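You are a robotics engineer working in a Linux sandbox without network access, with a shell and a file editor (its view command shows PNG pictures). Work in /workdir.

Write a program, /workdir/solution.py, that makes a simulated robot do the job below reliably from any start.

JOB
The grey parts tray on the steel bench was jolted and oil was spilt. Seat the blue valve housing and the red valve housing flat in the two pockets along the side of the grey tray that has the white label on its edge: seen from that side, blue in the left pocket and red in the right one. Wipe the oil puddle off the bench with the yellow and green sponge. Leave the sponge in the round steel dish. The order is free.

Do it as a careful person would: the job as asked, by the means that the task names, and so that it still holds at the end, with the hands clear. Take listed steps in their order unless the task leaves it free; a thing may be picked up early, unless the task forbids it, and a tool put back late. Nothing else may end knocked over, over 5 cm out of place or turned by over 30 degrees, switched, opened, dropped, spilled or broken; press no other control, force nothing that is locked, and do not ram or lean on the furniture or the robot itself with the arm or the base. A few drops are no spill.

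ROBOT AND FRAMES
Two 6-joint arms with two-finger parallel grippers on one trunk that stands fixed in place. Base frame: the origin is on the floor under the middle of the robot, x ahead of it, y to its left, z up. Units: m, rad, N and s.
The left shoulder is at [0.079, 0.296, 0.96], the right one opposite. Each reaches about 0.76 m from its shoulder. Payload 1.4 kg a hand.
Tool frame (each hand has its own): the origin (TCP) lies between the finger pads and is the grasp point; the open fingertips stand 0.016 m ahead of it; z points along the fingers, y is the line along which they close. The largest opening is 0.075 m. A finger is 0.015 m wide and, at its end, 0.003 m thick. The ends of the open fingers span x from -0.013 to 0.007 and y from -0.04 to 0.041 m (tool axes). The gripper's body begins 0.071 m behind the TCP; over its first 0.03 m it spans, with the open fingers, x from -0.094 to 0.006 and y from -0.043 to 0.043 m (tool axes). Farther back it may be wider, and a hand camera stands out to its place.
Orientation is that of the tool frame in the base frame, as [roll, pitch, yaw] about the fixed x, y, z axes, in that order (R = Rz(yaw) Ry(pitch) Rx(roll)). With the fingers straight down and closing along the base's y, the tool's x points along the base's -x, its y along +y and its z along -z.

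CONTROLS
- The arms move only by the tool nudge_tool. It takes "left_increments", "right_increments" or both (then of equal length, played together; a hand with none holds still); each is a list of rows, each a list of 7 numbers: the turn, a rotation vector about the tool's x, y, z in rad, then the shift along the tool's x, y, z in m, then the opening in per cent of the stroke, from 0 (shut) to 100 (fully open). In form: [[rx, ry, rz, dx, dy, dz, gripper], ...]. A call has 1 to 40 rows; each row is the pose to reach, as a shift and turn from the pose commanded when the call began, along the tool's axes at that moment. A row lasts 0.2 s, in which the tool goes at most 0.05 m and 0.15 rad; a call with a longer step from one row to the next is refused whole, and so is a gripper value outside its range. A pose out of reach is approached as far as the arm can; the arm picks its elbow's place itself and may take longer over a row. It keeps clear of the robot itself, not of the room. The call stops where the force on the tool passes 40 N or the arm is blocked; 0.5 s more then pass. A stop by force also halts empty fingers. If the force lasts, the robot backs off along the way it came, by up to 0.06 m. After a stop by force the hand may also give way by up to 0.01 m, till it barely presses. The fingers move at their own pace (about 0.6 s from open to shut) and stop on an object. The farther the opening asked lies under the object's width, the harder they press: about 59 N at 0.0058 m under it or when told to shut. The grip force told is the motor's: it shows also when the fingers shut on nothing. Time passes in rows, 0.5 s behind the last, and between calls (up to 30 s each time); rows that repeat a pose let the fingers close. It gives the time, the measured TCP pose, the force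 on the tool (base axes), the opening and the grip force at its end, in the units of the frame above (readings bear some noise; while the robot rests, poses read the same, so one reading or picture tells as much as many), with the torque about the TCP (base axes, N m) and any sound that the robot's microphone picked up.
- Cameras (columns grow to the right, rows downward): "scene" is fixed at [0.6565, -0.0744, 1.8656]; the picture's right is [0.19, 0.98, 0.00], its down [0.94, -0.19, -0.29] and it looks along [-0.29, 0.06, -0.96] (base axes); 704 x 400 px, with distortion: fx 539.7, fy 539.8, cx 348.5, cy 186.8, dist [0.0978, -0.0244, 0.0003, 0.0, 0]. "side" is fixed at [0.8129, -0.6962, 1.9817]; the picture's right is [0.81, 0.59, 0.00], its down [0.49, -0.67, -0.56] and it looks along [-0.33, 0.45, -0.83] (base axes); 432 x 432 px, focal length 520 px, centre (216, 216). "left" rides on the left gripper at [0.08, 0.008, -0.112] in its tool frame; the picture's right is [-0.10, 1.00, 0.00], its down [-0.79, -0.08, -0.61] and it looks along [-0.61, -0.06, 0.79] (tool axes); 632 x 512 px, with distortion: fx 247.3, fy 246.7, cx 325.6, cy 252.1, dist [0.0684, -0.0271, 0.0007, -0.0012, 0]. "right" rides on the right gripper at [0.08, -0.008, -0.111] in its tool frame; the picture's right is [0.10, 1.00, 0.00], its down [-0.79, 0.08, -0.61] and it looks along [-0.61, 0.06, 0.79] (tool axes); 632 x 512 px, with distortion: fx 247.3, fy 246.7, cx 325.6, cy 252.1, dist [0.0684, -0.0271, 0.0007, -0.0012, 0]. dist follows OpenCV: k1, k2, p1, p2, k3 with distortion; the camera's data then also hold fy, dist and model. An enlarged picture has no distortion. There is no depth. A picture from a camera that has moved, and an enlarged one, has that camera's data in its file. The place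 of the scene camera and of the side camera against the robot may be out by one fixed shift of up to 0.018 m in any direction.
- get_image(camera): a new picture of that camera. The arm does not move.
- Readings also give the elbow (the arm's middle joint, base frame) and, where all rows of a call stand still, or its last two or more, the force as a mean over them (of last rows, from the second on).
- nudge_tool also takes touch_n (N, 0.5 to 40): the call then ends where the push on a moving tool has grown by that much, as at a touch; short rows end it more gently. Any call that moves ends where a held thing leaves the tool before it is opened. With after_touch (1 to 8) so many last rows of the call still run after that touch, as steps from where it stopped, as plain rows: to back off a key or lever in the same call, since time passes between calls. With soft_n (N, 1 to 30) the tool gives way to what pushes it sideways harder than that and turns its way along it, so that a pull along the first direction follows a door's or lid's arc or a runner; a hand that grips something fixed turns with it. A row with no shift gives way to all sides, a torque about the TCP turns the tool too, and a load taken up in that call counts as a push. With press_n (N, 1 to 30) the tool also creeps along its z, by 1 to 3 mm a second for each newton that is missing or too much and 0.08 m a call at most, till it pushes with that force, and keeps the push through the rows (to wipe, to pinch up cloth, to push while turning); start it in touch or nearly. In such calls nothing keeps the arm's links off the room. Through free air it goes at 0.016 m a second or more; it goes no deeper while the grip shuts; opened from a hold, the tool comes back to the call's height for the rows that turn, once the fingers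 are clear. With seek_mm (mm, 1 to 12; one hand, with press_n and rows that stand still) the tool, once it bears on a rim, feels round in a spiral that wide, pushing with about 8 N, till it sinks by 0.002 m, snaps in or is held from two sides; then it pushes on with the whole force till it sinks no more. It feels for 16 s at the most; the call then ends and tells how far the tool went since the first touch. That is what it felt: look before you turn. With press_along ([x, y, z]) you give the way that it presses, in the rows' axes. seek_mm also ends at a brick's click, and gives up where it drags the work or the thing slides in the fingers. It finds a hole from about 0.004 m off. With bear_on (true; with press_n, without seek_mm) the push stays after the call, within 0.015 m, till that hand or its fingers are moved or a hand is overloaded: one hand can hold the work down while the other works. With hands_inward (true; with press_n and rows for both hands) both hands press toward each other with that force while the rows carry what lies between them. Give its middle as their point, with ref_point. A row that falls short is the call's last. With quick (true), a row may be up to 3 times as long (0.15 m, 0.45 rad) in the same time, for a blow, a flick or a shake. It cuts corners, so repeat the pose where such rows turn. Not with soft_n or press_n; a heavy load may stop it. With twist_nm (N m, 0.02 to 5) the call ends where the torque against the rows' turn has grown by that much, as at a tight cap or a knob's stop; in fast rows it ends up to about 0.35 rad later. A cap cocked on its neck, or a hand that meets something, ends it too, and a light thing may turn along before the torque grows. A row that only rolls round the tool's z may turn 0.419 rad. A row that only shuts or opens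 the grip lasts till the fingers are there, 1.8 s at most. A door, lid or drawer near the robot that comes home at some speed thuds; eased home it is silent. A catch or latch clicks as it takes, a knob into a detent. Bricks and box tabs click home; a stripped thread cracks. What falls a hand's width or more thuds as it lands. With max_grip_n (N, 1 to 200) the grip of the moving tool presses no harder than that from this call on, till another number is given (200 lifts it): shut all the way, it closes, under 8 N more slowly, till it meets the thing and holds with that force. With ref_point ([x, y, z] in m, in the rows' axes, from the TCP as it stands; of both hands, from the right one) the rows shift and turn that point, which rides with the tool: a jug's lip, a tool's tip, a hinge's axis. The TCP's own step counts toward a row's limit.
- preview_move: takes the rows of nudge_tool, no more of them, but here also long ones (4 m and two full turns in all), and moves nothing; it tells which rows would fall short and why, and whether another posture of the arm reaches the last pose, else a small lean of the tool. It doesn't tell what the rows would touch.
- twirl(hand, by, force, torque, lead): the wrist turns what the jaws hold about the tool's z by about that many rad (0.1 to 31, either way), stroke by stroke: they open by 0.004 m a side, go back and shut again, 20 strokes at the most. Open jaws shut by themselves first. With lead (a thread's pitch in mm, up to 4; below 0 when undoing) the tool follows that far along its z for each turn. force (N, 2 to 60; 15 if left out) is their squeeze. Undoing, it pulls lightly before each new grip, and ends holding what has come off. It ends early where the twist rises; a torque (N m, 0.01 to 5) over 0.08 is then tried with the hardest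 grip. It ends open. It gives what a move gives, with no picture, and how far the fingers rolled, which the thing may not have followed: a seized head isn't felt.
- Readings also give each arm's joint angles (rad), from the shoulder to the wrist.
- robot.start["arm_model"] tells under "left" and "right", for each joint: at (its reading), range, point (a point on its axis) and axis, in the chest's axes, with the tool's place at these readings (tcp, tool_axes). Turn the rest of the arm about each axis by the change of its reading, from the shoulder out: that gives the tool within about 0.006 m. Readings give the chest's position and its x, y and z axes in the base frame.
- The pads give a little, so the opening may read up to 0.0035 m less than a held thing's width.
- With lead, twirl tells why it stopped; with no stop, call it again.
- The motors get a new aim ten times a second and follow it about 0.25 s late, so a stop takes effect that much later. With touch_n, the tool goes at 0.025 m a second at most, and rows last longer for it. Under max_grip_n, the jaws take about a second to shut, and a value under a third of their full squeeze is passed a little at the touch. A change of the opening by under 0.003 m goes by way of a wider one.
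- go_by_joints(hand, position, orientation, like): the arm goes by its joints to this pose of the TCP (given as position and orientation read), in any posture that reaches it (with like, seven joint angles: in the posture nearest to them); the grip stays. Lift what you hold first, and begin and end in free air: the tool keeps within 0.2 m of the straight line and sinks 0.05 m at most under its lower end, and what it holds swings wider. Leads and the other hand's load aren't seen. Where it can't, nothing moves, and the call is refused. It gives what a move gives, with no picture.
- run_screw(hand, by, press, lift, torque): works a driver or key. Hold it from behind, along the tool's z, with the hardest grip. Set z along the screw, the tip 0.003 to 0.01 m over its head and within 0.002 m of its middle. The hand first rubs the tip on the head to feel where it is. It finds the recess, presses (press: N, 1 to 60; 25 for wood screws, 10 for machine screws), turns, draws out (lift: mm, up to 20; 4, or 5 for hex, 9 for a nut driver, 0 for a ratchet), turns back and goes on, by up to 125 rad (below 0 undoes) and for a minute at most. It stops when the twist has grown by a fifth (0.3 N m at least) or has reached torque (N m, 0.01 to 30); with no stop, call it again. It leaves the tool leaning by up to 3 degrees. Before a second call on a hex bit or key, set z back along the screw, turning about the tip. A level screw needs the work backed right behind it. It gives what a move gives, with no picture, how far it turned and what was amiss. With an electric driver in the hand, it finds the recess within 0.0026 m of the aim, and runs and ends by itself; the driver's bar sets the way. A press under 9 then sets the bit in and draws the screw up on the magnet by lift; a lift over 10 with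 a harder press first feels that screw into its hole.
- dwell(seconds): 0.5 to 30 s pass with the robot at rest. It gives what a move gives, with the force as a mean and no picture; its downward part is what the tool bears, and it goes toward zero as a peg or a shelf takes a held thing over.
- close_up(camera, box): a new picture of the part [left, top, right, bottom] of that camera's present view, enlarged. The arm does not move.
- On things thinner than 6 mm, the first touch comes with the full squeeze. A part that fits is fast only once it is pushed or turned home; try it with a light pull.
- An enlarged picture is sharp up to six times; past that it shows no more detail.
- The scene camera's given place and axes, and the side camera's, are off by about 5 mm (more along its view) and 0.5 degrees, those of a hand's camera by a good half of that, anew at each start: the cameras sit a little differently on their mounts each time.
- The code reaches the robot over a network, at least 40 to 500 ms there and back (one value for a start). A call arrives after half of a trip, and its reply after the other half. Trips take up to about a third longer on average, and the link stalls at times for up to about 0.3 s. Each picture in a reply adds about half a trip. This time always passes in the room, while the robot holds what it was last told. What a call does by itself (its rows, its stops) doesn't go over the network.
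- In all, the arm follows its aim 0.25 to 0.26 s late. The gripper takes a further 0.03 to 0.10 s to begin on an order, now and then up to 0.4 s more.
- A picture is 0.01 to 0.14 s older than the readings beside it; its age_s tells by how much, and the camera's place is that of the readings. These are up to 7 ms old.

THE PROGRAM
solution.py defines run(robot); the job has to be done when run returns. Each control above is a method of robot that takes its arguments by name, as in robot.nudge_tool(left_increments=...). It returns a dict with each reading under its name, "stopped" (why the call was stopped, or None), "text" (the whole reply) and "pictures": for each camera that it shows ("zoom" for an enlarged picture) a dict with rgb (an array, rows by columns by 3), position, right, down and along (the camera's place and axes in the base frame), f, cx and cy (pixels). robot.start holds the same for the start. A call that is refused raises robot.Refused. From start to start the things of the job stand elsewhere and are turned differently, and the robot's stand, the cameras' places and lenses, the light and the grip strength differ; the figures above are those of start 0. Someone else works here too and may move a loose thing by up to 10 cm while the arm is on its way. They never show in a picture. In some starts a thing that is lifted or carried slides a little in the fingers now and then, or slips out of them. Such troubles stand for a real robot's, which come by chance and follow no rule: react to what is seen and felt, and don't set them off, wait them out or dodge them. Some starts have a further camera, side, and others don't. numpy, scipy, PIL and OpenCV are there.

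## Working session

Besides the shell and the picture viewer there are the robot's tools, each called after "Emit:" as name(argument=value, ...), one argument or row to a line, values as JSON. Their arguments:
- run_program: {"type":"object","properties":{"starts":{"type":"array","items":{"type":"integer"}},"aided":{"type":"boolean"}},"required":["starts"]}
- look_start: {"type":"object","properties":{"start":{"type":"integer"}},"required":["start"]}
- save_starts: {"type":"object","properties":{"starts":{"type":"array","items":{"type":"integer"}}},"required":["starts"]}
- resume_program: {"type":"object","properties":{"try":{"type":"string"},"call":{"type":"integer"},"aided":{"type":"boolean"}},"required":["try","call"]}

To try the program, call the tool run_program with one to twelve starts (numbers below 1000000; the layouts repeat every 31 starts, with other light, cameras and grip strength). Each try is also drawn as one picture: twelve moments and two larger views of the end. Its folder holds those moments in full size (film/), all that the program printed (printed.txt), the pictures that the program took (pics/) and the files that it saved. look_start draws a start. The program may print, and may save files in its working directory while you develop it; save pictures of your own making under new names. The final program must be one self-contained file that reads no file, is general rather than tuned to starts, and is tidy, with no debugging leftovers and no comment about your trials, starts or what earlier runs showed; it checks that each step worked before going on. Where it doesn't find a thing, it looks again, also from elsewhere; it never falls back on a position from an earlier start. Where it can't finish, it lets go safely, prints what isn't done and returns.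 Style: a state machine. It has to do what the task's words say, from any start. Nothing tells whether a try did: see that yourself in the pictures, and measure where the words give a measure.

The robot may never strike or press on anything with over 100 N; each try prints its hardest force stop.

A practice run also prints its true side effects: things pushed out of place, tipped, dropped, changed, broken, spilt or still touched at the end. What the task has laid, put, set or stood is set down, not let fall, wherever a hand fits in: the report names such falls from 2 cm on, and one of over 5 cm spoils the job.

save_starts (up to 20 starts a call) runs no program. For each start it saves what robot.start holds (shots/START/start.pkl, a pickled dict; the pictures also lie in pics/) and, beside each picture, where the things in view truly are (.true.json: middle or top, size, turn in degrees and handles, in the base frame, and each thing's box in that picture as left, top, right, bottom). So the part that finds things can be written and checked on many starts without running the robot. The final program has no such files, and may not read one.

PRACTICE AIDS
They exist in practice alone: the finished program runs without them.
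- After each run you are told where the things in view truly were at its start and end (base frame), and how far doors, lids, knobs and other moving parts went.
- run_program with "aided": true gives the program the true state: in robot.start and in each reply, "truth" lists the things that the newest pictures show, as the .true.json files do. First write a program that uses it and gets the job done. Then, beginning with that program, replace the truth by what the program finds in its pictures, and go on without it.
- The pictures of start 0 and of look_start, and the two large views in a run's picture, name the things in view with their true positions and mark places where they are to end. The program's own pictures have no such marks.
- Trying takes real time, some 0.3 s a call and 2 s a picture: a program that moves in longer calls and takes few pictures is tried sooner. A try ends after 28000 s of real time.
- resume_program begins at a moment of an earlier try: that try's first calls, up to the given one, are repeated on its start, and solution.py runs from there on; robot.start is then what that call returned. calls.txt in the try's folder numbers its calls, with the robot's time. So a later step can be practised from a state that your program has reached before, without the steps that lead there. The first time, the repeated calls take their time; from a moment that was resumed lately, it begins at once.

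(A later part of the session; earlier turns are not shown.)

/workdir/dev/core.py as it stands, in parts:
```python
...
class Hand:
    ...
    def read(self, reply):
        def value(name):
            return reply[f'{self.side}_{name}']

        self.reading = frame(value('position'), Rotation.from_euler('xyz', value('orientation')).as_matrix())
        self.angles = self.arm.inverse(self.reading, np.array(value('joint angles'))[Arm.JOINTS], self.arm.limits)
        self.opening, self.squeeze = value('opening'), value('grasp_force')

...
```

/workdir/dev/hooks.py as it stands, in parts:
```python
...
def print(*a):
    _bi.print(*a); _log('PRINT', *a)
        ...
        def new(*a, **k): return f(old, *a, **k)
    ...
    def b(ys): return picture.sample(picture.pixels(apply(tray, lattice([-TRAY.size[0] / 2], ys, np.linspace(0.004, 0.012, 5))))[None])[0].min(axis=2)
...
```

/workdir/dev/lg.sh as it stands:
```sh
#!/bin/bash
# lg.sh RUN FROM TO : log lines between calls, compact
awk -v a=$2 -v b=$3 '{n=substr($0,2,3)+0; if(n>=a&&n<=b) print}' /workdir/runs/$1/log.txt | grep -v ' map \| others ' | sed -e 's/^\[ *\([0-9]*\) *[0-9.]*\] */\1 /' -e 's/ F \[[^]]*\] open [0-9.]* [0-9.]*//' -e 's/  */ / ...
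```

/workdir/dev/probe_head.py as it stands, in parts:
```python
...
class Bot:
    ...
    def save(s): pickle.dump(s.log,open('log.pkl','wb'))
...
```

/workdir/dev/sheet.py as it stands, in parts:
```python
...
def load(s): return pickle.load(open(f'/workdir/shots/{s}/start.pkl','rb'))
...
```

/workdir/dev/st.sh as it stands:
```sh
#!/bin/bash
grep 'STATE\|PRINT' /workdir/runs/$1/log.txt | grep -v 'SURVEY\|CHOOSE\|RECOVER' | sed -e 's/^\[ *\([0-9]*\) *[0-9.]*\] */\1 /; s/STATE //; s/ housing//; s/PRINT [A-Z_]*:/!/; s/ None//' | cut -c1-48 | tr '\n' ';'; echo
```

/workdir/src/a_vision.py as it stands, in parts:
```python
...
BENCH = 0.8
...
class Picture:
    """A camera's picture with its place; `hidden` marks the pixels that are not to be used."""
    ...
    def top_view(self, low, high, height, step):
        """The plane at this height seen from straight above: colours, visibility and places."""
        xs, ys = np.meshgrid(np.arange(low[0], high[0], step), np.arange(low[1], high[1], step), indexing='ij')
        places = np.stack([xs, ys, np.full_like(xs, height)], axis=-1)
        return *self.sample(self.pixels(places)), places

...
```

Emit:
run_program(
  starts=[30,63,64,68,72,73,75,78,79,81],
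)

```text
start 30: the program ran to its end; ended at 270 s after 139 calls; force stops 0; side effects: none; picture: runs/014_start30/film.png
truly, at the start (base frame, m): valve housing middle [0.464, 0.084, 0.811], turned -178.0 degrees; grey tray first pocket top [0.524, 0.327, 0.808], turned -90.0 degrees; valve housing middle [0.62, 0.105, 0.811], turned 71.0 degrees; grey tray second pocket top [0.524, 0.233, 0.808], turned -90.0 degrees; sponge middle [0.653, -0.073, 0.816]; screw dish top [0.485, -0.291, 0.814], turned -166.0 degrees; part tray middle [0.56, 0.28, 0.808], turned -90.0 degrees; valve housing middle [0.596, 0.233, 0.819], turned -90.0 degrees; steel parts dish middle [0.485, -0.291, 0.821], turned -166.0 degrees; valve housing middle [0.596, 0.327, 0.819], turned -90.0 degrees
truly, at the end (base frame, m): valve housing middle [0.524, 0.329, 0.819], turned -91.0 degrees; grey tray first pocket top [0.524, 0.327, 0.808], turned -90.0 degrees; valve housing middle [0.523, 0.233, 0.819], turned -90.0 degrees; grey tray second pocket top [0.524, 0.233, 0.808], turned -90.0 degrees; sponge middle [0.488, -0.292, 0.83]; screw dish top [0.485, -0.291, 0.814], turned -166.0 degrees; steel parts dish middle [0.485, -0.291, 0.821], turned -166.0 degrees; part tray middle [0.56, 0.28, 0.808], turned -90.0 degrees; valve housing middle [0.596, 0.327, 0.819], turned -90.0 degrees
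truly, parts that move: cell lamp switch turns from 0 (shut) to 90 (open) degrees: 90 at the start, 90 to 90 on the way, 90 at the end; start button slides from 0 (shut) to 4 (open) mm: -0 at the start, -0 to -0 on the way, -0 at the end; reset button slides from 0 (shut) to 4 (open) mm: -0 at the start, -0 to -0 on the way, -0 at the end; test button slides from 0 (shut) to 4 (open) mm: -0 at the start, -0 to -0 on the way, -0 at the end; tools drawer slides from 0 (shut) to 400 (open) mm: 0 at the start, 0 to 0 on the way, 0 at the end; gauge plunger slides from 0 (shut) to 29 (open) mm: -0 at the start, -0 to -0 on the way, -0 at the end
The job is done.
calls 139 clock 269.9 cpu 73

start 63: the program ran to its end; ended at 160 s after 111 calls; force stops 0; side effects: none; picture: runs/014_start63/film.png
truly, at the start (base frame, m): valve housing middle [0.425, 0.165, 0.811], turned -159.0 degrees; grey tray first pocket top [0.424, 0.377, 0.808], turned -90.0 degrees; valve housing middle [0.529, 0.121, 0.811], turned 19.0 degrees; grey tray second pocket top [0.424, 0.283, 0.808], turned -90.0 degrees; sponge middle [0.545, -0.026, 0.816]; screw dish top [0.459, -0.344, 0.814], turned 24.0 degrees; valve housing middle [0.496, 0.283, 0.819], turned -90.0 degrees; part tray middle [0.46, 0.33, 0.808], turned -90.0 degrees; valve housing middle [0.496, 0.377, 0.819], turned -90.0 degrees; steel parts dish middle [0.459, -0.344, 0.821], turned 24.0 degrees; part tray middle [0.662, 0.15, 0.808], turned -92.0 degrees; dust plug middle [0.698, 0.209, 0.835], turned -92.0 degrees; valve housing middle [0.7, 0.196, 0.819], turned -92.0 degrees; code reader middle [0.674, -0.149, 0.883], turned -160.0 degrees; dust plug middle [0.695, 0.115, 0.835],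 turned -92.0 degrees; valve housing middle [0.696, 0.102, 0.819], turned -92.0 degrees
truly, at the end (base frame, m): valve housing middle [0.423, 0.378, 0.819], turned -90.0 degrees; grey tray first pocket top [0.424, 0.377, 0.808], turned -90.0 degrees; valve housing middle [0.423, 0.284, 0.819], turned -90.0 degrees; grey tray second pocket top [0.424, 0.283, 0.808], turned -90.0 degrees; sponge middle [0.459, -0.344, 0.83]; screw dish top [0.459, -0.344, 0.814], turned 24.0 degrees; steel parts dish middle [0.459, -0.344, 0.821], turned 24.0 degrees; part tray middle [0.46, 0.33, 0.808], turned -90.0 degrees; valve housing middle [0.496, 0.377, 0.819], turned -90.0 degrees; valve housing middle [0.496, 0.283, 0.819], turned -90.0 degrees; cell lamp switch middle [0.645, 0.532, 0.867], turned to 90.0 degrees (shut 0.0, open 90.0); start button middle [0.645, 0.582, 0.862], slid to -0.0 (shut 0.0, open 0.004)
truly, parts that move: cell lamp switch turns from 0 (shut) to 90 (open) degrees: 90 at the start, 90 to 90 on the way, 90 at the end; start button slides from 0 (shut) to 4 (open) mm: -0 at the start, -0 to -0 on the way, -0 at the end; reset button slides from 0 (shut) to 4 (open) mm: -0 at the start, -0 to -0 on the way, -0 at the end; test button slides from 0 (shut) to 4 (open) mm: -0 at the start, -0 to -0 on the way, -0 at the end; tools drawer slides from 0 (shut) to 400 (open) mm: 0 at the start, 0 to 0 on the way, 0 at the end
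The job is done.
calls 111 clock 159.8 cpu 25

start 64: the program ran to its end; ended at 139 s after 105 calls; force stops 0; side effects: none; picture: runs/014_start64/film.png
truly, at the start (base frame, m): valve housing middle [0.408, 0.069, 0.811], turned 131.0 degrees; grey tray first pocket top [0.424, 0.277, 0.808], turned -90.0 degrees; valve housing middle [0.48, 0.053, 0.811], turned 114.0 degrees; grey tray second pocket top [0.424, 0.183, 0.808], turned -90.0 degrees; sponge middle [0.523, -0.104, 0.816]; screw dish top [0.392, -0.461, 0.814], turned -65.0 degrees; part tray middle [0.46, 0.23, 0.808], turned -90.0 degrees; valve housing middle [0.496, 0.183, 0.819], turned -90.0 degrees; valve housing middle [0.496, 0.277, 0.819], turned -90.0 degrees; steel parts dish middle [0.392, -0.461, 0.821], turned -65.0 degrees; code reader middle [0.674, -0.249, 0.883], turned -160.0 degrees; part tray middle [0.662, 0.05, 0.808], turned -92.0 degrees; dust plug middle [0.698, 0.109, 0.835], turned -92.0 degrees; valve housing middle [0.7, 0.096, 0.819], turned -92.0 degrees; dust plug middle [0.695, 0.015, 0.835], turned -92.0 degrees; valve housing middle [0.696, 0.002, 0.819], turned -92.0 degrees
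truly, at the end (base frame, m): valve housing middle [0.423, 0.276, 0.819], turned -90.0 degrees; grey tray first pocket top [0.424, 0.277, 0.808], turned -90.0 degrees; valve housing middle [0.424, 0.182, 0.819], turned -89.0 degrees; grey tray second pocket top [0.425, 0.183, 0.808], turned -90.0 degrees; sponge middle [0.392, -0.46, 0.83]; screw dish top [0.392, -0.461, 0.814], turned -65.0 degrees; steel parts dish middle [0.392, -0.461, 0.821], turned -65.0 degrees; valve housing middle [0.496, 0.277, 0.819], turned -90.0 degrees; part tray middle [0.461, 0.23, 0.808], turned -90.0 degrees; tools drawer middle [0.483, -0.449, 0.647], slid to 0.0 (shut 0.0, open 0.4); valve housing middle [0.496, 0.183, 0.819], turned -90.0 degrees; start button middle [0.645, 0.482, 0.862], slid to -0.0 (shut 0.0, open 0.004); cell lamp switch middle [0.645, 0.432, 0.867], turned to 90.0 degrees (shut 0.0, open 90.0)
truly, parts that move: start button slides from 0 (shut) to 4 (open) mm: -0 at the start, -0 to -0 on the way, -0 at the end; reset button slides from 0 (shut) to 4 (open) mm: -0 at the start, -0 to -0 on the way, -0 at the end; cell lamp switch turns from 0 (shut) to 90 (open) degrees: 90 at the start, 90 to 90 on the way, 90 at the end; tools drawer slides from 0 (shut) to 400 (open) mm: 0 at the start, 0 to 0 on the way, 0 at the end; spares drawer slides from 0 (shut) to 400 (open) mm: 0 at the start, 0 to 0 on the way, 0 at the end
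The job is done.
calls 105 clock 139.3 cpu 16

start 68: the program ran to its end; ended at 142 s after 103 calls; force stops 0; side effects: none; picture: runs/014_start68/film.png
truly, at the start (base frame, m): valve housing middle [0.33, 0.14, 0.811], turned -107.0 degrees; grey tray first pocket top [0.424, 0.377, 0.808], turned -90.0 degrees; valve housing middle [0.529, 0.149, 0.811], turned 149.0 degrees; grey tray second pocket top [0.424, 0.283, 0.808], turned -90.0 degrees; sponge middle [0.404, 0.1, 0.816]; screw dish top [0.43, -0.299, 0.814], turned 87.0 degrees; valve housing middle [0.496, 0.283, 0.819], turned -90.0 degrees; part tray middle [0.46, 0.33, 0.808], turned -90.0 degrees; valve housing middle [0.496, 0.377, 0.819], turned -90.0 degrees; steel parts dish middle [0.43, -0.299, 0.821], turned 87.0 degrees; part tray middle [0.662, 0.15, 0.808], turned -92.0 degrees; dust plug middle [0.698, 0.209, 0.835], turned -92.0 degrees; valve housing middle [0.7, 0.196, 0.819], turned -92.0 degrees; dust plug middle [0.695, 0.115, 0.835], turned -92.0 degrees; code reader middle [0.674, -0.149, 0.883], turned -160.0 degrees; valve housing middle [0.696, 0.102, 0.819], turned -92.0 degrees
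truly, at the end (base frame, m): valve housing middle [0.425, 0.377, 0.819], turned -90.0 degrees; grey tray first pocket top [0.425, 0.376, 0.808], turned -89.0 degrees; valve housing middle [0.425, 0.282, 0.819], turned -89.0 degrees; grey tray second pocket top [0.427, 0.282, 0.808], turned -89.0 degrees; sponge middle [0.433, -0.299, 0.83]; screw dish top [0.43, -0.299, 0.814], turned 87.0 degrees; part tray middle [0.462, 0.33, 0.808], turned -89.0 degrees; steel parts dish middle [0.43, -0.299, 0.821], turned 87.0 degrees; valve housing middle [0.497, 0.377, 0.819], turned -90.0 degrees; valve housing middle [0.497, 0.283, 0.819], turned -90.0 degrees
truly, parts that move: cell lamp switch turns from 0 (shut) to 90 (open) degrees: 90 at the start, 90 to 90 on the way, 90 at the end; start button slides from 0 (shut) to 4 (open) mm: -0 at the start, -0 to -0 on the way, -0 at the end; reset button slides from 0 (shut) to 4 (open) mm: -0 at the start, -0 to -0 on the way, -0 at the end; tools drawer slides from 0 (shut) to 400 (open) mm: 0 at the start, 0 to 0 on the way, 0 at the end
The job is done.
calls 103 clock 141.4 cpu 16

start 72: the program ran to its end; ended at 137 s after 100 calls; force stops 0; side effects: none; picture: runs/014_start72/film.png
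truly, at the start (base frame, m): valve housing middle [0.36, 0.062, 0.811], turned -15.0 degrees; grey tray first pocket top [0.424, 0.277, 0.808], turned -90.0 degrees; valve housing middle [0.509, 0.08, 0.811], turned 1.0 degrees; grey tray second pocket top [0.424, 0.183, 0.808], turned -90.0 degrees; sponge middle [0.38, -0.012, 0.816]; screw dish top [0.482, -0.359, 0.814], turned 58.0 degrees; part tray middle [0.46, 0.23, 0.808], turned -90.0 degrees; valve housing middle [0.496, 0.183, 0.819], turned -90.0 degrees; valve housing middle [0.496, 0.277, 0.819], turned -90.0 degrees; steel parts dish middle [0.482, -0.359, 0.821], turned 58.0 degrees; code reader middle [0.674, -0.249, 0.883], turned -160.0 degrees; part tray middle [0.662, 0.05, 0.808], turned -92.0 degrees; dust plug middle [0.698, 0.109, 0.835], turned -92.0 degrees
truly, at the end (base frame, m): valve housing middle [0.425, 0.277, 0.819], turned -91.0 degrees; grey tray first pocket top [0.427, 0.277, 0.808], turned -91.0 degrees; valve housing middle [0.426, 0.184, 0.819], turned -91.0 degrees; grey tray second pocket top [0.426, 0.183, 0.808], turned -91.0 degrees; sponge middle [0.485, -0.358, 0.83]; screw dish top [0.482, -0.359, 0.814], turned 58.0 degrees; steel parts dish middle [0.482, -0.359, 0.821], turned 58.0 degrees; valve housing middle [0.498, 0.277, 0.819], turned -91.0 degrees; part tray middle [0.463, 0.23, 0.808], turned -91.0 degrees; valve housing middle [0.498, 0.183, 0.819], turned -91.0 degrees; tools drawer middle [0.483, -0.449, 0.647], slid to 0.0 (shut 0.0, open 0.4); cell lamp switch middle [0.645, 0.432, 0.867], turned to 90.0 degrees (shut 0.0, open 90.0); start button middle [0.645, 0.482, 0.862], slid to -0.0 (shut 0.0, open 0.004); reset button middle [0.645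, 0.528, 0.862], slid to -0.0 (shut 0.0, open 0.004)
truly, parts that move: start button slides from 0 (shut) to 4 (open) mm: -0 at the start, -0 to -0 on the way, -0 at the end; cell lamp switch turns from 0 (shut) to 90 (open) degrees: 90 at the start, 90 to 90 on the way, 90 at the end; reset button slides from 0 (shut) to 4 (open) mm: -0 at the start, -0 to -0 on the way, -0 at the end; tools drawer slides from 0 (shut) to 400 (open) mm: 0 at the start, 0 to 0 on the way, 0 at the end; shuttle switch turns from 0 (shut) to 90 (open) degrees: 0 at the start, 0 to 0 on the way, 0 at the end; bench emergency stop slides from 0 (shut) to 7 (open) mm: 0 at the start, 0 to 0 on the way, 0 at the end; spares drawer slides from 0 (shut) to 400 (open) mm: 0 at the start, 0 to 0 on the way, 0 at the end; ultrasonic bath timer knob turns from 0 (shut) to 270 (open) degrees: 0 at the start, 0 to 0 on the way, 0 at the end
The job is done.
calls 100 clock 136.7 cpu 15

start 73: the program ran to its end; ended at 194 s after 105 calls; force stops 0; side effects: none; picture: runs/014_start73/film.png
truly, at the start (base frame, m): valve housing middle [0.425, 0.069, 0.811], turned 59.0 degrees; grey tray first pocket top [0.424, 0.327, 0.808], turned -90.0 degrees; valve housing middle [0.519, 0.091, 0.811], turned 41.0 degrees; grey tray second pocket top [0.424, 0.233, 0.808], turned -90.0 degrees; sponge middle [0.502, -0.046, 0.816]; screw dish top [0.469, -0.423, 0.814], turned -34.0 degrees; valve housing middle [0.496, 0.233, 0.819], turned -90.0 degrees; part tray middle [0.46, 0.28, 0.808], turned -90.0 degrees; valve housing middle [0.496, 0.327, 0.819], turned -90.0 degrees; steel parts dish middle [0.469, -0.423, 0.821], turned -34.0 degrees; code reader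 middle [0.674, -0.199, 0.883], turned -160.0 degrees; part tray middle [0.662, 0.1, 0.808], turned -92.0 degrees; dust plug middle [0.698, 0.159, 0.835], turned -92.0 degrees; dust plug middle [0.695, 0.065, 0.835], turned -92.0 degrees; valve housing middle [0.7, 0.146, 0.819], turned -92.0 degrees; valve housing middle [0.696, 0.052, 0.819], turned -92.0 degrees
truly, at the end (base frame, m): valve housing middle [0.425, 0.327, 0.819], turned -90.0 degrees; grey tray first pocket top [0.424, 0.327, 0.808], turned -90.0 degrees; valve housing middle [0.424, 0.233, 0.819], turned -89.0 degrees; grey tray second pocket top [0.424, 0.233, 0.808], turned -90.0 degrees; sponge middle [0.472, -0.419, 0.83]; screw dish top [0.469, -0.423, 0.814], turned -34.0 degrees; steel parts dish middle [0.469, -0.423, 0.821], turned -34.0 degrees; valve housing middle [0.496, 0.327, 0.819], turned -90.0 degrees; part tray middle [0.46, 0.28, 0.808], turned -90.0 degrees; valve housing middle [0.496, 0.233, 0.819], turned -90.0 degrees; cell lamp switch middle [0.645, 0.482, 0.867], turned to 90.0 degrees (shut 0.0, open 90.0); tools drawer middle [0.483, -0.399, 0.647], slid to 0.0 (shut 0.0, open 0.4); start button middle [0.645, 0.532, 0.862], slid to -0.0 (shut 0.0, open 0.004)
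truly, parts that move: cell lamp switch turns from 0 (shut) to 90 (open) degrees: 90 at the start, 90 to 90 on the way, 90 at the end; start button slides from 0 (shut) to 4 (open) mm: -0 at the start, -0 to -0 on the way, -0 at the end; tools drawer slides from 0 (shut) to 400 (open) mm: 0 at the start, 0 to 0 on the way, 0 at the end; reset button slides from 0 (shut) to 4 (open) mm: -0 at the start, -0 to -0 on the way, -0 at the end; shuttle switch turns from 0 (shut) to 90 (open) degrees: 0 at the start, 0 to 0 on the way, 0 at the end
The job is done.
calls 105 clock 193.1 cpu 18

start 75: the program ran to its end; ended at 164 s after 116 calls; force stops 0; side effects: none; picture: runs/014_start75/film.png
truly, at the start (base frame, m): valve housing middle [0.405, 0.167, 0.811], turned -30.0 degrees; grey tray first pocket top [0.474, 0.377, 0.808], turned -90.0 degrees; valve housing middle [0.568, 0.157, 0.811], turned -30.0 degrees; grey tray second pocket top [0.474, 0.283, 0.808], turned -90.0 degrees; sponge middle [0.472, 0.049, 0.816]; screw dish top [0.432, -0.304, 0.814], turned 112.0 degrees; part tray middle [0.51, 0.33, 0.808], turned -90.0 degrees; valve housing middle [0.546, 0.283, 0.819], turned -90.0 degrees; valve housing middle [0.546, 0.377, 0.819], turned -90.0 degrees; steel parts dish middle [0.432, -0.304, 0.821], turned 112.0 degrees
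truly, at the end (base frame, m): valve housing middle [0.475, 0.377, 0.819], turned -90.0 degrees; grey tray first pocket top [0.474, 0.377, 0.808], turned -90.0 degrees; valve housing middle [0.475, 0.283, 0.819], turned -90.0 degrees; grey tray second pocket top [0.474, 0.283, 0.808], turned -90.0 degrees; sponge middle [0.436, -0.303, 0.83]; screw dish top [0.432, -0.304, 0.814], turned 112.0 degrees; steel parts dish middle [0.432, -0.304, 0.821], turned 112.0 degrees; part tray middle [0.51, 0.33, 0.808], turned -90.0 degrees; valve housing middle [0.546, 0.377, 0.819], turned -90.0 degrees; valve housing middle [0.546, 0.283, 0.819], turned -90.0 degrees
truly, parts that move: cell lamp switch turns from 0 (shut) to 90 (open) degrees: 90 at the start, 90 to 90 on the way, 90 at the end; start button slides from 0 (shut) to 4 (open) mm: -0 at the start, -0 to -0 on the way, -0 at the end; reset button slides from 0 (shut) to 4 (open) mm: -0 at the start, -0 to -0 on the way, -0 at the end; shuttle switch turns from 0 (shut) to 90 (open) degrees: 0 at the start, 0 to 0 on the way, 0 at the end; tools drawer slides from 0 (shut) to 400 (open) mm: 0 at the start, 0 to 0 on the way, 0 at the end; spares drawer slides from 0 (shut) to 400 (open) mm: 0 at the start, 0 to 0 on the way, 0 at the end
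APPROACH: the blue housing is not where it was seen before
The job is done.
calls 116 clock 163.4 cpu 21

start 78: the program ran to its end; ended at 140 s after 106 calls; force stops 0; side effects: none; picture: runs/014_start78/film.png
truly, at the start (base frame, m): valve housing middle [0.414, 0.125, 0.811], turned 160.0 degrees; grey tray first pocket top [0.424, 0.327, 0.808], turned -90.0 degrees; valve housing middle [0.487, 0.107, 0.811], turned 93.0 degrees; grey tray second pocket top [0.424, 0.233, 0.808], turned -90.0 degrees; sponge middle [0.557, -0.07, 0.816]; screw dish top [0.422, -0.387, 0.814], turned -12.0 degrees; valve housing middle [0.496, 0.233, 0.819], turned -90.0 degrees; part tray middle [0.46, 0.28, 0.808], turned -90.0 degrees; valve housing middle [0.496, 0.327, 0.819], turned -90.0 degrees; steel parts dish middle [0.422, -0.387, 0.821], turned -12.0 degrees; code reader middle [0.674, -0.199, 0.883], turned -160.0 degrees; part tray middle [0.662, 0.1, 0.808], turned -92.0 degrees; dust plug middle [0.698, 0.159, 0.835], turned -92.0 degrees; dust plug middle [0.695, 0.065, 0.835], turned -92.0 degrees; valve housing middle [0.7, 0.146, 0.819], turned -92.0 degrees; valve housing middle [0.696, 0.052, 0.819], turned -92.0 degrees
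truly, at the end (base frame, m): valve housing middle [0.424, 0.329, 0.819], turned -90.0 degrees; grey tray first pocket top [0.424, 0.327, 0.808], turned -90.0 degrees; valve housing middle [0.424, 0.232, 0.819], turned -90.0 degrees; grey tray second pocket top [0.424, 0.233, 0.808], turned -90.0 degrees; sponge middle [0.427, -0.386, 0.83]; screw dish top [0.422, -0.387, 0.814], turned -12.0 degrees; steel parts dish middle [0.422, -0.387, 0.821], turned -12.0 degrees; valve housing middle [0.496, 0.327, 0.819], turned -90.0 degrees; part tray middle [0.46, 0.28, 0.808], turned -90.0 degrees; valve housing middle [0.496, 0.233, 0.819], turned -90.0 degrees; cell lamp switch middle [0.645, 0.482, 0.867], turned to 90.0 degrees (shut 0.0, open 90.0); start button middle [0.645, 0.532, 0.862], slid to -0.0 (shut 0.0, open 0.004); tools drawer middle [0.483, -0.399, 0.647], slid to 0.0 (shut 0.0, open 0.4)
truly, parts that move: cell lamp switch turns from 0 (shut) to 90 (open) degrees: 90 at the start, 90 to 90 on the way, 90 at the end; start button slides from 0 (shut) to 4 (open) mm: -0 at the start, -0 to -0 on the way, -0 at the end; tools drawer slides from 0 (shut) to 400 (open) mm: 0 at the start, 0 to 0 on the way, 0 at the end; reset button slides from 0 (shut) to 4 (open) mm: -0 at the start, -0 to -0 on the way, -0 at the end
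The job is done.
calls 106 clock 139.4 cpu 16

start 79: the program ran to its end; ended at 193 s after 118 calls; force stops 0; side effects: none; picture: runs/014_start79/film.png
truly, at the start (base frame, m): valve housing middle [0.423, 0.114, 0.811], turned -89.0 degrees; grey tray first pocket top [0.424, 0.327, 0.808], turned -90.0 degrees; valve housing middle [0.53, 0.093, 0.811], turned -113.0 degrees; grey tray second pocket top [0.424, 0.233, 0.808], turned -90.0 degrees; sponge middle [0.434, -0.011, 0.816]; screw dish top [0.461, -0.376, 0.814], turned 52.0 degrees; part tray middle [0.46, 0.28, 0.808], turned -90.0 degrees; valve housing middle [0.496, 0.233, 0.819], turned -90.0 degrees; valve housing middle [0.496, 0.327, 0.819], turned -90.0 degrees; steel parts dish middle [0.461, -0.376, 0.821], turned 52.0 degrees; code reader middle [0.674, -0.199, 0.883], turned -160.0 degrees; part tray middle [0.662, 0.1, 0.808], turned -92.0 degrees; dust plug middle [0.698, 0.159, 0.835], turned -92.0 degrees; valve housing middle [0.7, 0.146, 0.819], turned -92.0 degrees; dust plug middle [0.695, 0.065, 0.835], turned -92.0 degrees; cell lamp switch middle [0.645, 0.482, 0.867], turned to 90.0 degrees (shut 0.0, open 90.0)
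truly, at the end (base frame, m): valve housing middle [0.428, 0.328, 0.819], turned -90.0 degrees; grey tray first pocket top [0.425, 0.327, 0.808], turned -90.0 degrees; valve housing middle [0.424, 0.231, 0.819], turned -90.0 degrees; grey tray second pocket top [0.425, 0.233, 0.808], turned -90.0 degrees; sponge middle [0.463, -0.375, 0.83]; screw dish top [0.461, -0.376, 0.814], turned 52.0 degrees; steel parts dish middle [0.461, -0.376, 0.821], turned 52.0 degrees; valve housing middle [0.497, 0.327, 0.819], turned -90.0 degrees; part tray middle [0.461, 0.28, 0.808], turned -90.0 degrees; valve housing middle [0.497, 0.233, 0.819], turned -90.0 degrees; cell lamp switch middle [0.645, 0.482, 0.867], turned to 90.0 degrees (shut 0.0, open 90.0); tools drawer middle [0.483, -0.399, 0.647], slid to 0.0 (shut 0.0, open 0.4); start button middle [0.645, 0.532, 0.862], slid to -0.0 (shut 0.0, open 0.004)
truly, parts that move: cell lamp switch turns from 0 (shut) to 90 (open) degrees: 90 at the start, 90 to 90 on the way, 90 at the end; tools drawer slides from 0 (shut) to 400 (open) mm: 0 at the start, 0 to 0 on the way, 0 at the end; start button slides from 0 (shut) to 4 (open) mm: -0 at the start, -0 to -0 on the way, -0 at the end; reset button slides from 0 (shut) to 4 (open) mm: -0 at the start, -0 to -0 on the way, -0 at the end; shuttle switch turns from 0 (shut) to 90 (open) degrees: 0 at the start, 0 to 0 on the way, 0 at the end; spares drawer slides from 0 (shut) to 400 (open) mm: 0 at the start, 0 to 0 on the way, 0 at the end
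APPROACH: the blue housing is not where it was seen before
SEAT: the blue housing is not in the fingers
The job is done.
calls 118 clock 192.2 cpu 20

start 81: the program ran to its end; ended at 275 s after 181 calls; force stops 0; side effects: none; picture: runs/014_start81/film.png
truly, at the start (base frame, m): valve housing middle [0.475, 0.08, 0.811], turned -49.0 degrees; grey tray first pocket top [0.524, 0.327, 0.808], turned -90.0 degrees; valve housing middle [0.59, 0.094, 0.811], turned -38.0 degrees; grey tray second pocket top [0.524, 0.233, 0.808], turned -90.0 degrees; sponge middle [0.469, -0.012, 0.816]; screw dish top [0.487, -0.319, 0.814], turned 89.0 degrees; part tray middle [0.56, 0.28, 0.808], turned -90.0 degrees; valve housing middle [0.596, 0.233, 0.819], turned -90.0 degrees; steel parts dish middle [0.487, -0.319, 0.821], turned 89.0 degrees; valve housing middle [0.596, 0.327, 0.819], turned -90.0 degrees
truly, at the end (base frame, m): valve housing middle [0.526, 0.327, 0.819], turned -90.0 degrees; grey tray first pocket top [0.525, 0.327, 0.808], turned -89.0 degrees; valve housing middle [0.526, 0.234, 0.819], turned -90.0 degrees; grey tray second pocket top [0.526, 0.233, 0.808], turned -89.0 degrees; sponge middle [0.488, -0.318, 0.83]; screw dish top [0.487, -0.319, 0.814], turned 89.0 degrees; steel parts dish middle [0.487, -0.319, 0.821], turned 89.0 degrees
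truly, parts that move: cell lamp switch turns from 0 (shut) to 90 (open) degrees: 90 at the start, 90 to 90 on the way, 90 at the end; start button slides from 0 (shut) to 4 (open) mm: -0 at the start, -0 to -0 on the way, -0 at the end; reset button slides from 0 (shut) to 4 (open) mm: -0 at the start, -0 to -0 on the way, -0 at the end; tools drawer slides from 0 (shut) to 400 (open) mm: 0 at the start, 0 to 0 on the way, 0 at the end; spares drawer slides from 0 (shut) to 400 (open) mm: 0 at the start, 0 to 0 on the way, 0 at the end
APPROACH: the blue housing is not where it was seen before
PICK: the red housing is not in the fingers
STOW: the right camera does not show the steel dish
The job is done.
calls 181 clock 274.8 cpu 37
```

```bash
cd /workdir; for s in 30 63 79 81; do dev/st.sh 014_start$s; done; grep -H 'oilnear' runs/014_start*/log.txt | sed -e 's/runs.014_start//; s/.log.txt:.*oilnear//; s/\[.*//' | tr '\n' ';'; ls runs/014_start63/ | grep -v pkl | tr '\n' ' '; ls runs/014_start63/film
```

```text
9 READ_LABEL;12 APPROACH blue;19 PICK blue;24 SEAT blue;38 APPROACH red;44 FETCH red;49 APPROACH red;55 PICK red;60 SEAT red;78 APPROACH sponge;88 FETCH sponge;97 APPROACH sponge;103 PICK sponge;107 WIPE sponge;127 STOW sponge;135 CHECK_BENCH sponge;139 FINISH sponge;139 PRINT The job is done.;139 PRINT calls 139 clock 269.9 cpu 73;
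9 READ_LABEL;12 APPROACH blue;16 PICK blue;23 SEAT blue;37 APPROACH red;41 PICK red;49 SEAT red;66 APPROACH sponge;73 FETCH sponge;78 APPROACH sponge;82 PICK sponge;86 WIPE sponge;100 STOW sponge;107 CHECK_BENCH sponge;111 FINISH sponge;111 PRINT The job is done.;111 PRINT calls 111 clock 159.8 cpu 25;
9 READ_LABEL;12 APPROACH blue;17 ! the blue is not where it was seen before;21 APPROACH blue;26 PICK blue;34 SEAT blue;42 ! the blue is not in the fingers;47 APPROACH red;53 PICK red;59 SEAT red;77 APPROACH sponge;84 PICK sponge;88 WIPE sponge;103 STOW sponge;110 CHECK_BENCH sponge;114 APPROACH blue;118 FINISH blue;118 PRINT The job is done.;118 PRINT calls 118 clock 192.2 cpu 20;
9 READ_LABEL;12 APPROACH blue;18 ! the blue is not where it was seen before;21 APPROACH red;25 PICK red;31 ! the red is not in the fingers;37 APPROACH blue;43 PICK blue;48 SEAT blue;63 APPROACH sponge;76 PICK sponge;81 WIPE sponge;97 STOW sponge;98 ! the right camera does not show the steel di;98 PUT_DOWN sponge;106 APPROACH red;112 PICK red;121 SEAT red;138 APPROACH sponge;145 PICK sponge;149 WIPE sponge;168 STOW sponge;177 CHECK_BENCH sponge;181 FINISH sponge;181 PRINT The job is done.;181 PRINT calls 181 clock 274.8 cpu 37;
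30 scene 1156 1444 ;30 scene 1444 0;30 hand 1444 0;63 scene 858 1072 ;63 scene 1072 0;63 hand 1072 0;64 scene 659 1066 ;64 scene 1066 0;64 hand 1066 0;68 scene 949 1300 ;68 scene 1300 0;68 hand 1300 0;72 scene 636 809 ;72 scene 809 0;72 hand 809 0;73 scene 704 1085 ;73 scene 1085 0;73 hand 1085 0;75 scene 1050 1365 ;75 scene 1365 0;75 hand 1365 0;78 scene 1003 1268 ;78 scene 1268 0;78 hand 1268 0;79 scene 1237 1621 ;79 scene 1621 0;79 hand 1621 0;81 scene 1134 1366 ;81 scene 1366 0;81 scene 1366 0;81 hand 1366 0;calls.txt f009_01_oil.jpg f011_03_grey.jpg f011_04_grey.jpg f014_06_blue.jpg f016_08_blue.jpg f020_10_blue.jpg f026_14_grey.jpg f026_15_grey.jpg f029_18_grey.jpg f031_20_load.jpg f031_22_grey.jpg f034_24_grey.jpg f034_26_blue.jpg f039_28_red.jpg f041_30_red.jpg f044_32_red.jpg f046_34_red.jpg f053_38_grey.jpg f053_39_grey.jpg f057_42_grey.jpg f059_44_load.jpg f059_46_grey.jpg f062_48_grey.jpg f062_50_red.jpg f070_52_sponge.jpg f073_54_sponge.jpg f080_56_sponge.jpg f082_58_sponge.jpg f086_60_load.jpg f100_61_oil.jpg f101_63_load.jpg f101_65_steel.jpg f103_67_load.jpg f103_69_steel.jpg f109_70_oil.jpg film film.png log.txt pics printed.txt solution.py 00_0s.png
01_13s.png
02_24s.png
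03_44s.png
04_51s.png
05_66s.png
06_81s.png
07_96s.png
08_106s.png
09_128s.png
10_146s.png
11_160s.png
```

```bash
cd /workdir; cat > dev/oil_sheet.py <<'E'
import sys,glob,cv2,numpy as np
cols=[]
for r in sys.argv[1:]:
    F=sorted(glob.glob(f'/workdir/runs/{r}/*_oil.jpg')); ims=[]
    for f in (F[0],F[-2],F[-1]):
        im=cv2.imread(f); im=im[:len(im)//2]; ims.append(cv2.resize(im,(230,130)))
    c=np.vstack(ims); cv2.putText(c,r.split('start')[1],(3,16),0,.55,(0,0,255),2); cols.append(c)
while len(cols)%6: cols.append(0*cols[0])
cv2.imwrite('/workdir/view/oil.png',np.vstack([np.hstack(cols[i:i+6]) for i in range(0,len(cols),6)]))
E
python3 dev/oil_sheet.py $(ls runs | grep ^014); dev/lg.sh 014_start81 95 99; ls runs/014_start81 | grep f09
```

```text
95 move right 3 (508.2,-63.1,880.8) yaw179.9 tilt18.3 miss [-1.4 0.6 -1.6] 0.4 
96 move right 13 (501.0,-320.0,887.5) yaw179.8 tilt16.3 miss [-2.4 1. -0.1] 0.3 
97 oilnear scene 1366 0
97 STATE STOW sponge
98 load s0.15 c0.99 (504.8,-319.9,858.9) yaw179.9 tilt0.2 inhand [ 4.4 0. 28.5] dturn [-0. 0. 0.]
98 fit steel dish 0.04 BAD s0.54 c1.00 v0.41 (510.9,-317.8,789.9) yaw8.2 tilt6.2
98 fit steel dish 0.05 BAD s0.55 c1.00 v0.38 (525.2,-324.6,785.2) yaw7.5 tilt10.7
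98 fit steel dish 0.13 BAD s0.48 c0.00 v0.45 (516.3,-318.3,794.4) yaw1.0 tilt1.9
98 PRINT STOW: the right camera does not show the steel dish
98 STATE RECOVER sponge
98 STATE PUT_DOWN sponge
99 move right 15 (455.4,-25.9,881.5) yaw-179.6 tilt16.1 miss [-1.7 1.4 -2.1] 0.5 
f097_56_oil.jpg
f098_58_load.jpg
f098_60_steel_BAD.jpg
f098_61_steel_BAD.jpg
f098_62_steel_BAD.jpg
```

View /workdir/view/oil.png

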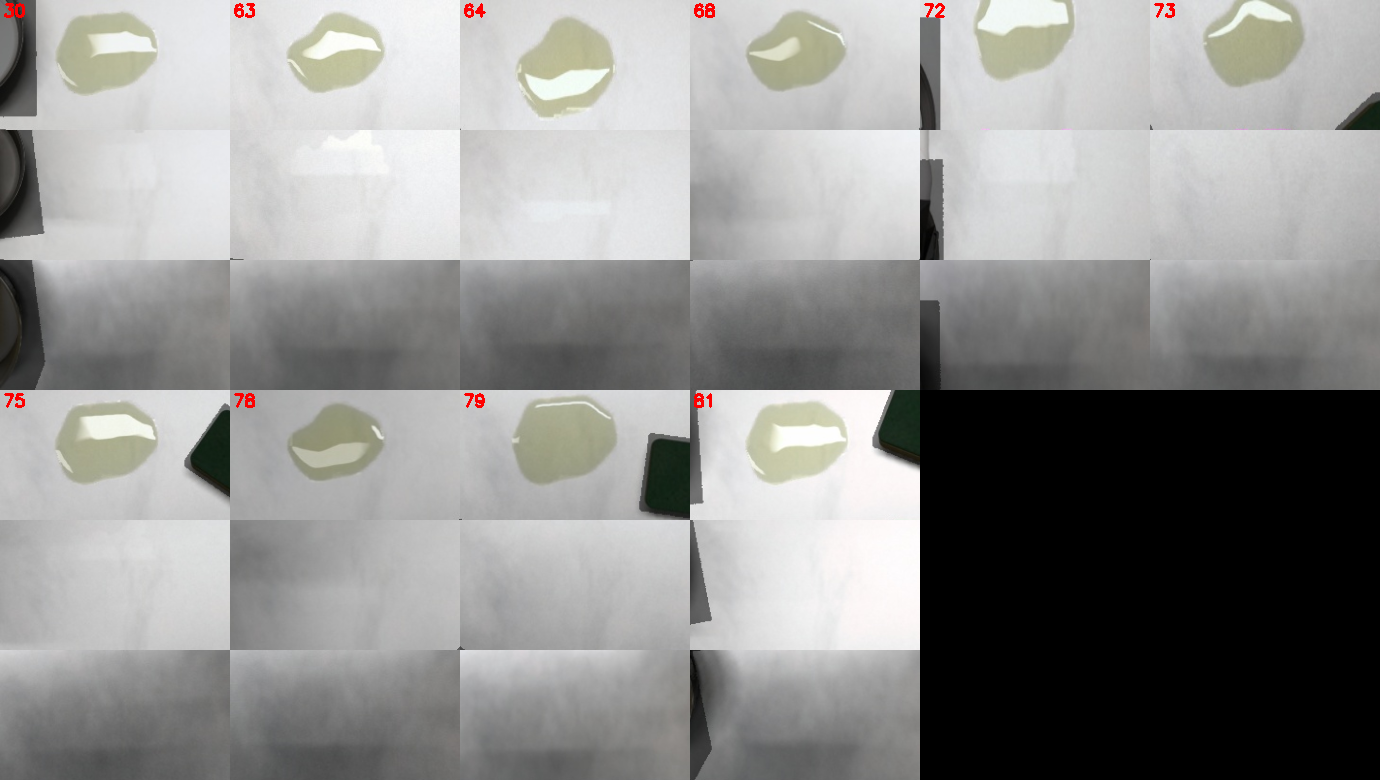

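```bash
cd /workdir; ls runs/014_start72/pics | tr '\n' ' '; dev/lg.sh 014_start72 1 9 200 | grep -i oil;  dev/lg.sh 014_start72 74 92 130; python3 -c "
from PIL import Image; print(Image.open('runs/014_start72/film.png').size, Image.open('runs/014_start72/film/11_137s.png').size)"
```

```text
000_left.json 000_left.png 000_right.json 000_right.png 000_scene.json 000_scene.png 000_side.json 000_side.png 004_scene.json 004_scene.png 005_zoom.json 005_zoom.png 006_zoom.json 006_zoom.png 007_zoom.json 007_zoom.png 008_zoom.json 008_zoom.png 009_zoom.json 009_zoom.png 010_zoom.json 010_zoom.png 011_zoom.json 011_zoom.png 012_zoom.json 012_zoom.png 015_left.json 015_left.png 016_zoom.json 016_zoom.png 018_left.json 018_left.png 021_zoom.json 021_zoom.png 024_zoom.json 024_zoom.png 028_zoom.json 028_zoom.png 031_left.json 031_left.png 034_zoom.json 034_zoom.png 036_zoom.json 036_zoom.png 040_zoom.json 040_zoom.png 045_scene.json 045_scene.png 047_left.json 047_left.png 051_zoom.json 051_zoom.png 053_zoom.json 053_zoom.png 057_zoom.json 057_zoom.png 062_left.json 062_left.png 064_zoom.json 064_zoom.png 067_zoom.json 067_zoom.png 070_zoom.json 070_zoom.png 075_scene.json 075_scene.png 077_right.json 077_right.png 080_zoom.json 080_zoom.png 085_zoom.json 085_zoom.png 107_zoom.json 107_zoom.png 108_right.json 108_right.png 111_zoom.json 111_zoom.png 118_zoom.json 118_zoom.png 121_scene.json 121_scene.png 74 move right 4 (403.8,-229.6,841.9) yaw179.9 tilt0.4 miss [1.2 1.4 0. ] 0.2 
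75 move right 4 (402.6,-230.4,828.1) yaw179.8 tilt0.5 miss [0. 0.6 1.2] 0.3 
76 move right 14 (403.7,-101.7,818.0) yaw-179.9 tilt1.9 miss [ 1.1 -10.7 -8.9] 2.0 {'press_n': 4, 'press_along': [-0.0078126835690
77 move right 3 (403.5,-99.5,826.1) yaw-179.9 tilt1.7 miss [ -0.2 2.2 -16.9] 0.2 
78 move right 2 (403.7,-99.8,840.5) yaw180.0 tilt1.4 miss [ 0. 1.9 -2.5] 0.5 
79 move right 3 (403.7,-97.9,874.4) yaw-179.9 tilt0.8 miss [ 0. 1.9 -1.1] 0.6 
80 move right 7 (411.1,-224.8,875.3) yaw179.9 tilt0.6 miss [-1.5 1.2 -0.2] 0.4 
81 move right 3 (412.0,-224.0,842.1) yaw179.9 tilt0.5 miss [-0.6 2. 0.2] 0.4 
82 move right 4 (412.0,-223.9,825.3) yaw-179.9 tilt0.2 miss [-0.6 2.1 -1.6] 0.3 
83 move right 14 (414.2,-99.9,818.3) yaw179.6 tilt1.5 miss [ 1.6 -8.9 -8.6] 1.5 {'press_n': 4, 'press_along': [-0.0018979235371972
84 move right 3 (415.6,-99.5,826.5) yaw179.5 tilt1.4 miss [ 1.4 0.4 -16.8] 0.3 
85 move right 2 (414.2,-98.3,839.9) yaw179.9 tilt1.3 miss [ 0. 1.6 -3.4] 0.4 
86 move right 3 (415.1,-97.7,880.6) yaw179.9 tilt1.1 miss [0.9 0.6 0.7] 0.4 
87 move right 13 (475.1,-340.9,883.1) yaw180.0 tilt0.6 miss [-2.2 3.3 -2.8] 0.4 
88 oilnear scene 809 0
88 STATE STOW sponge
89 load s0.38 c1.00 (476.4,-340.7,856.2) yaw-0.0 tilt0.4 inhand [-1.6 0. 26.9] dturn [ 0. -0. 0.]
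89 fit steel dish 0.04 OK s0.91 c1.00 v0.44 (484.6,-353.2,796.7) yaw-0.3 tilt1.7
89 err right [-3.4 16.6 0.2] [ 0.4 0.9 -4.3]
90 move right 2 (476.4,-341.8,878.1) yaw180.0 tilt0.8 miss [-0.9 2.4 -2.9] 0.7 
91 move right 1 (477.4,-341.9,879.5) yaw-179.7 tilt0.3 miss [ 0.1 2.3 -1.5] 0.4 
92 load s0.32 c1.00 (478.8,-341.8,852.5) yaw0.3 tilt0.1 inhand [-1.6 0. 26.9] dturn [ 0. -0. 0.]
92 fit steel dish 0.015 OK s0.91 c1.00 v0.51 (478.7,-344.5,800.3) yaw0.3 tilt0.4
92 err right [-3. 16.6 -0.1] [ 0.7 1.2 -4.1]
(1280, 1000) (640, 400)
```

```bash
cd /workdir; python3 - <<'E'
from PIL import Image, ImageOps
import numpy as np, glob
R='runs/014_start72/pics/'
ims=[Image.open(R+f).convert('RGB') for f in ('012_zoom.png','107_zoom.png','118_zoom.png')]
a=Image.open(R+'004_scene.png').convert('RGB'); b=Image.open(R+'121_scene.png').convert('RGB')
print([i.size for i in ims],a.size)
W=Image.new('RGB',(1410,760))
for k,i in enumerate(ims): W.paste(ImageOps.contain(i,(470,350)),(470*k,0))
W.paste(a.resize((704,400)),(0,355)); W.paste(b.resize((704,400)),(705,355)); W.save('view/o72.png')
E
```

```text
[(704, 397), (704, 397), (632, 511)] (704, 400)
```

View /workdir/view/o72.png

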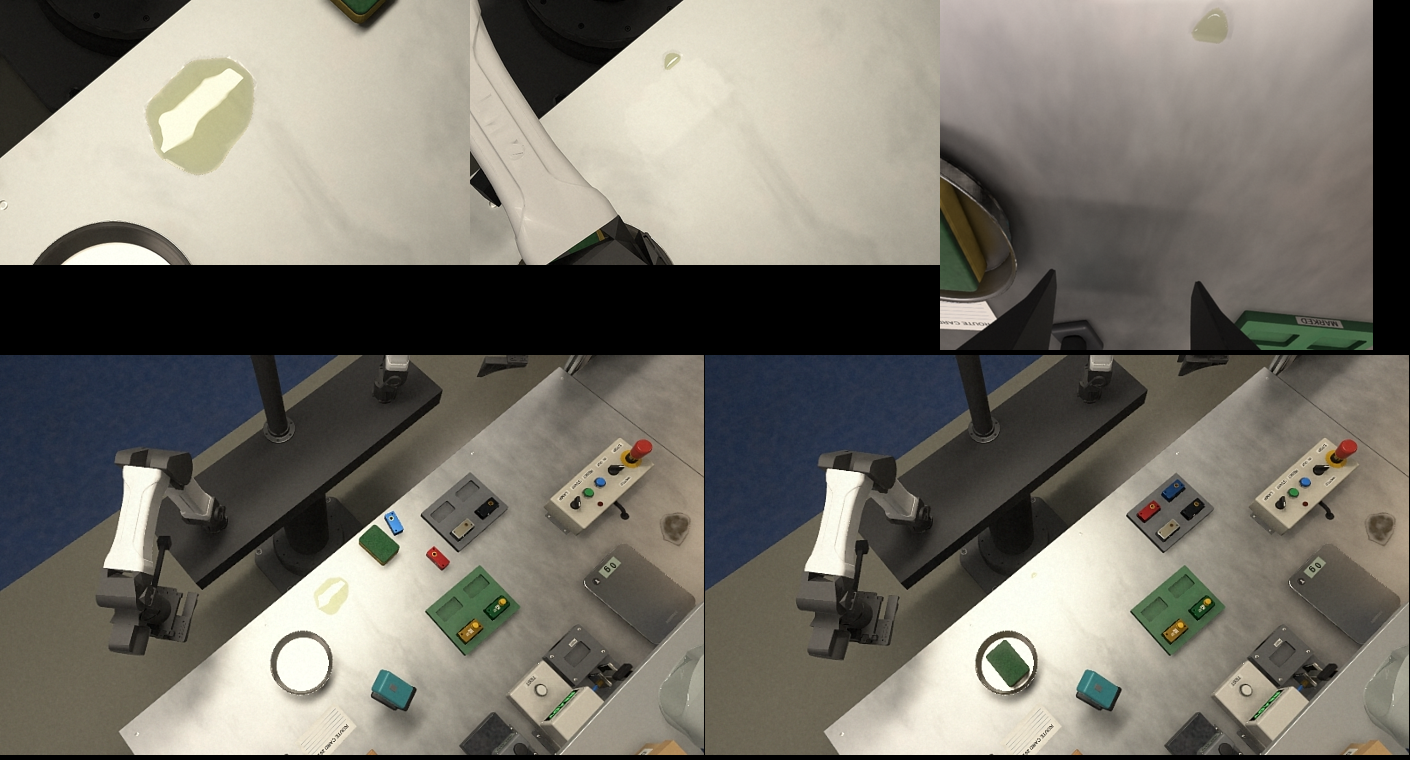

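```bash
cd /workdir; cat > dev/oil_pics.py <<'E'
# index of the oil close-ups of the dev runs: (run, kind, png)
import sys,glob,json,re; sys.path[:0]=['/workdir/dev']
from core import *
from PIL import Image
def load_pic(png):
    j=json.load(open(png[:-4]+'.json')); j['rgb']=np.array(Image.open(png).convert('RGB')); return j
E
cat runs/014_start72/pics/118_zoom.json; echo; sed -n '1,14p;105,122p' runs/014_start72/calls.txt | cut -c1-110
```

```text
{"position": [0.3241, -0.2103, 1.0005], "right": [-0.1652, 0.9852, -0.0455], "down": [0.5453, 0.1297, 0.8281], "along": [0.8218, 0.112, -0.5587], "f": 408.1, "cx": 279.4, "cy": 456.8, "age_s": 0.037}
1 3.1 s nudge_tool
2 6.2 s nudge_tool
3 6.3 s get_image
4 7.4 s close_up
5 8.0 s close_up
6 8.6 s close_up
7 9.4 s close_up
8 10.2 s close_up
9 10.6 s close_up
10 10.8 s close_up
11 10.9 s close_up
12 13.7 s nudge_tool
13 13.8 s get_image
14 14.5 s close_up
```

```bash
cd /workdir; cat >> dev/oil_pics.py <<'E'
def oil_pics(run):
    R=f'/workdir/runs/{run}/'; calls=[int(l.split()[0]) for l in open(R+'calls.txt') if 'get_image' in l or 'close_up' in l]
    P=[f for f in sorted(glob.glob(R+'pics/*.png')) if '/000_' not in f]; assert len(P)==len(calls),(run,len(P),len(calls))
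    m=dict(zip(calls,P)); L=open(R+'log.txt').read().split('\n')
    box=[l for l in L if '   oil ' in l][0]; v=[float(x) for x in re.findall(r'-?\d+\.\d*',box.split('oil')[1])]
    return np.array(v).reshape(2,2),[(l.split('oilnear')[1].split()[0],m[int(l[1:4])]) for l in L if 'oilnear' in l], P[0]
if __name__=='__main__':
    rows=[]
    for run in sys.argv[1:]:
        box,pics,_=oil_pics(run); c=box.mean(0); ims=[]
        for kind,f in pics:
            if kind!='scene': continue
            p=Picture(load_pic(f)); v,seen,_=p.top_view(c-(0.07,0.085),c+(0.07,0.085),BENCH,0.0007); m=np.median(v[seen],axis=0)
            ims.append(np.clip(128+(v-m)*5,0,255).astype(np.uint8))
        while len(ims)<3: ims.append(0*ims[0])
        rows.append(np.vstack(ims[:3]))
    cv2.imwrite('/workdir/view/oil2.png',np.hstack(rows)[...,::-1])
E
python3 dev/oil_pics.py 014_start{30,63,64,72,78,81}
```

```text
Traceback (most recent call last):
  File "/workdir/dev/oil_pics.py", line 23, in <module>
    cv2.imwrite('/workdir/view/oil2.png',np.hstack(rows)[...,::-1])
                                         ~~~~~~~~~^^^^^^
ValueError: all the input array dimensions except for the concatenation axis must match exactly, but along dimension 0, the array at index 0 has size 600 and the array at index 1 has size 603
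```

View /workdir/view/oil2.png

```text
The path /workdir/view/oil2.png does not exist. Please provide a valid path.
```

```bash
cd /workdir; sed -i 's/ims.append(np.clip(128+(v-m)\*5,0,255).astype(np.uint8))/ims.append(np.clip(128+(v-m)*5,0,255).astype(np.uint8)[:198,:240])/' dev/oil_pics.py; python3 dev/oil_pics.py 014_start{30,63,64,72,78,81}
```

```text
(no output)
```

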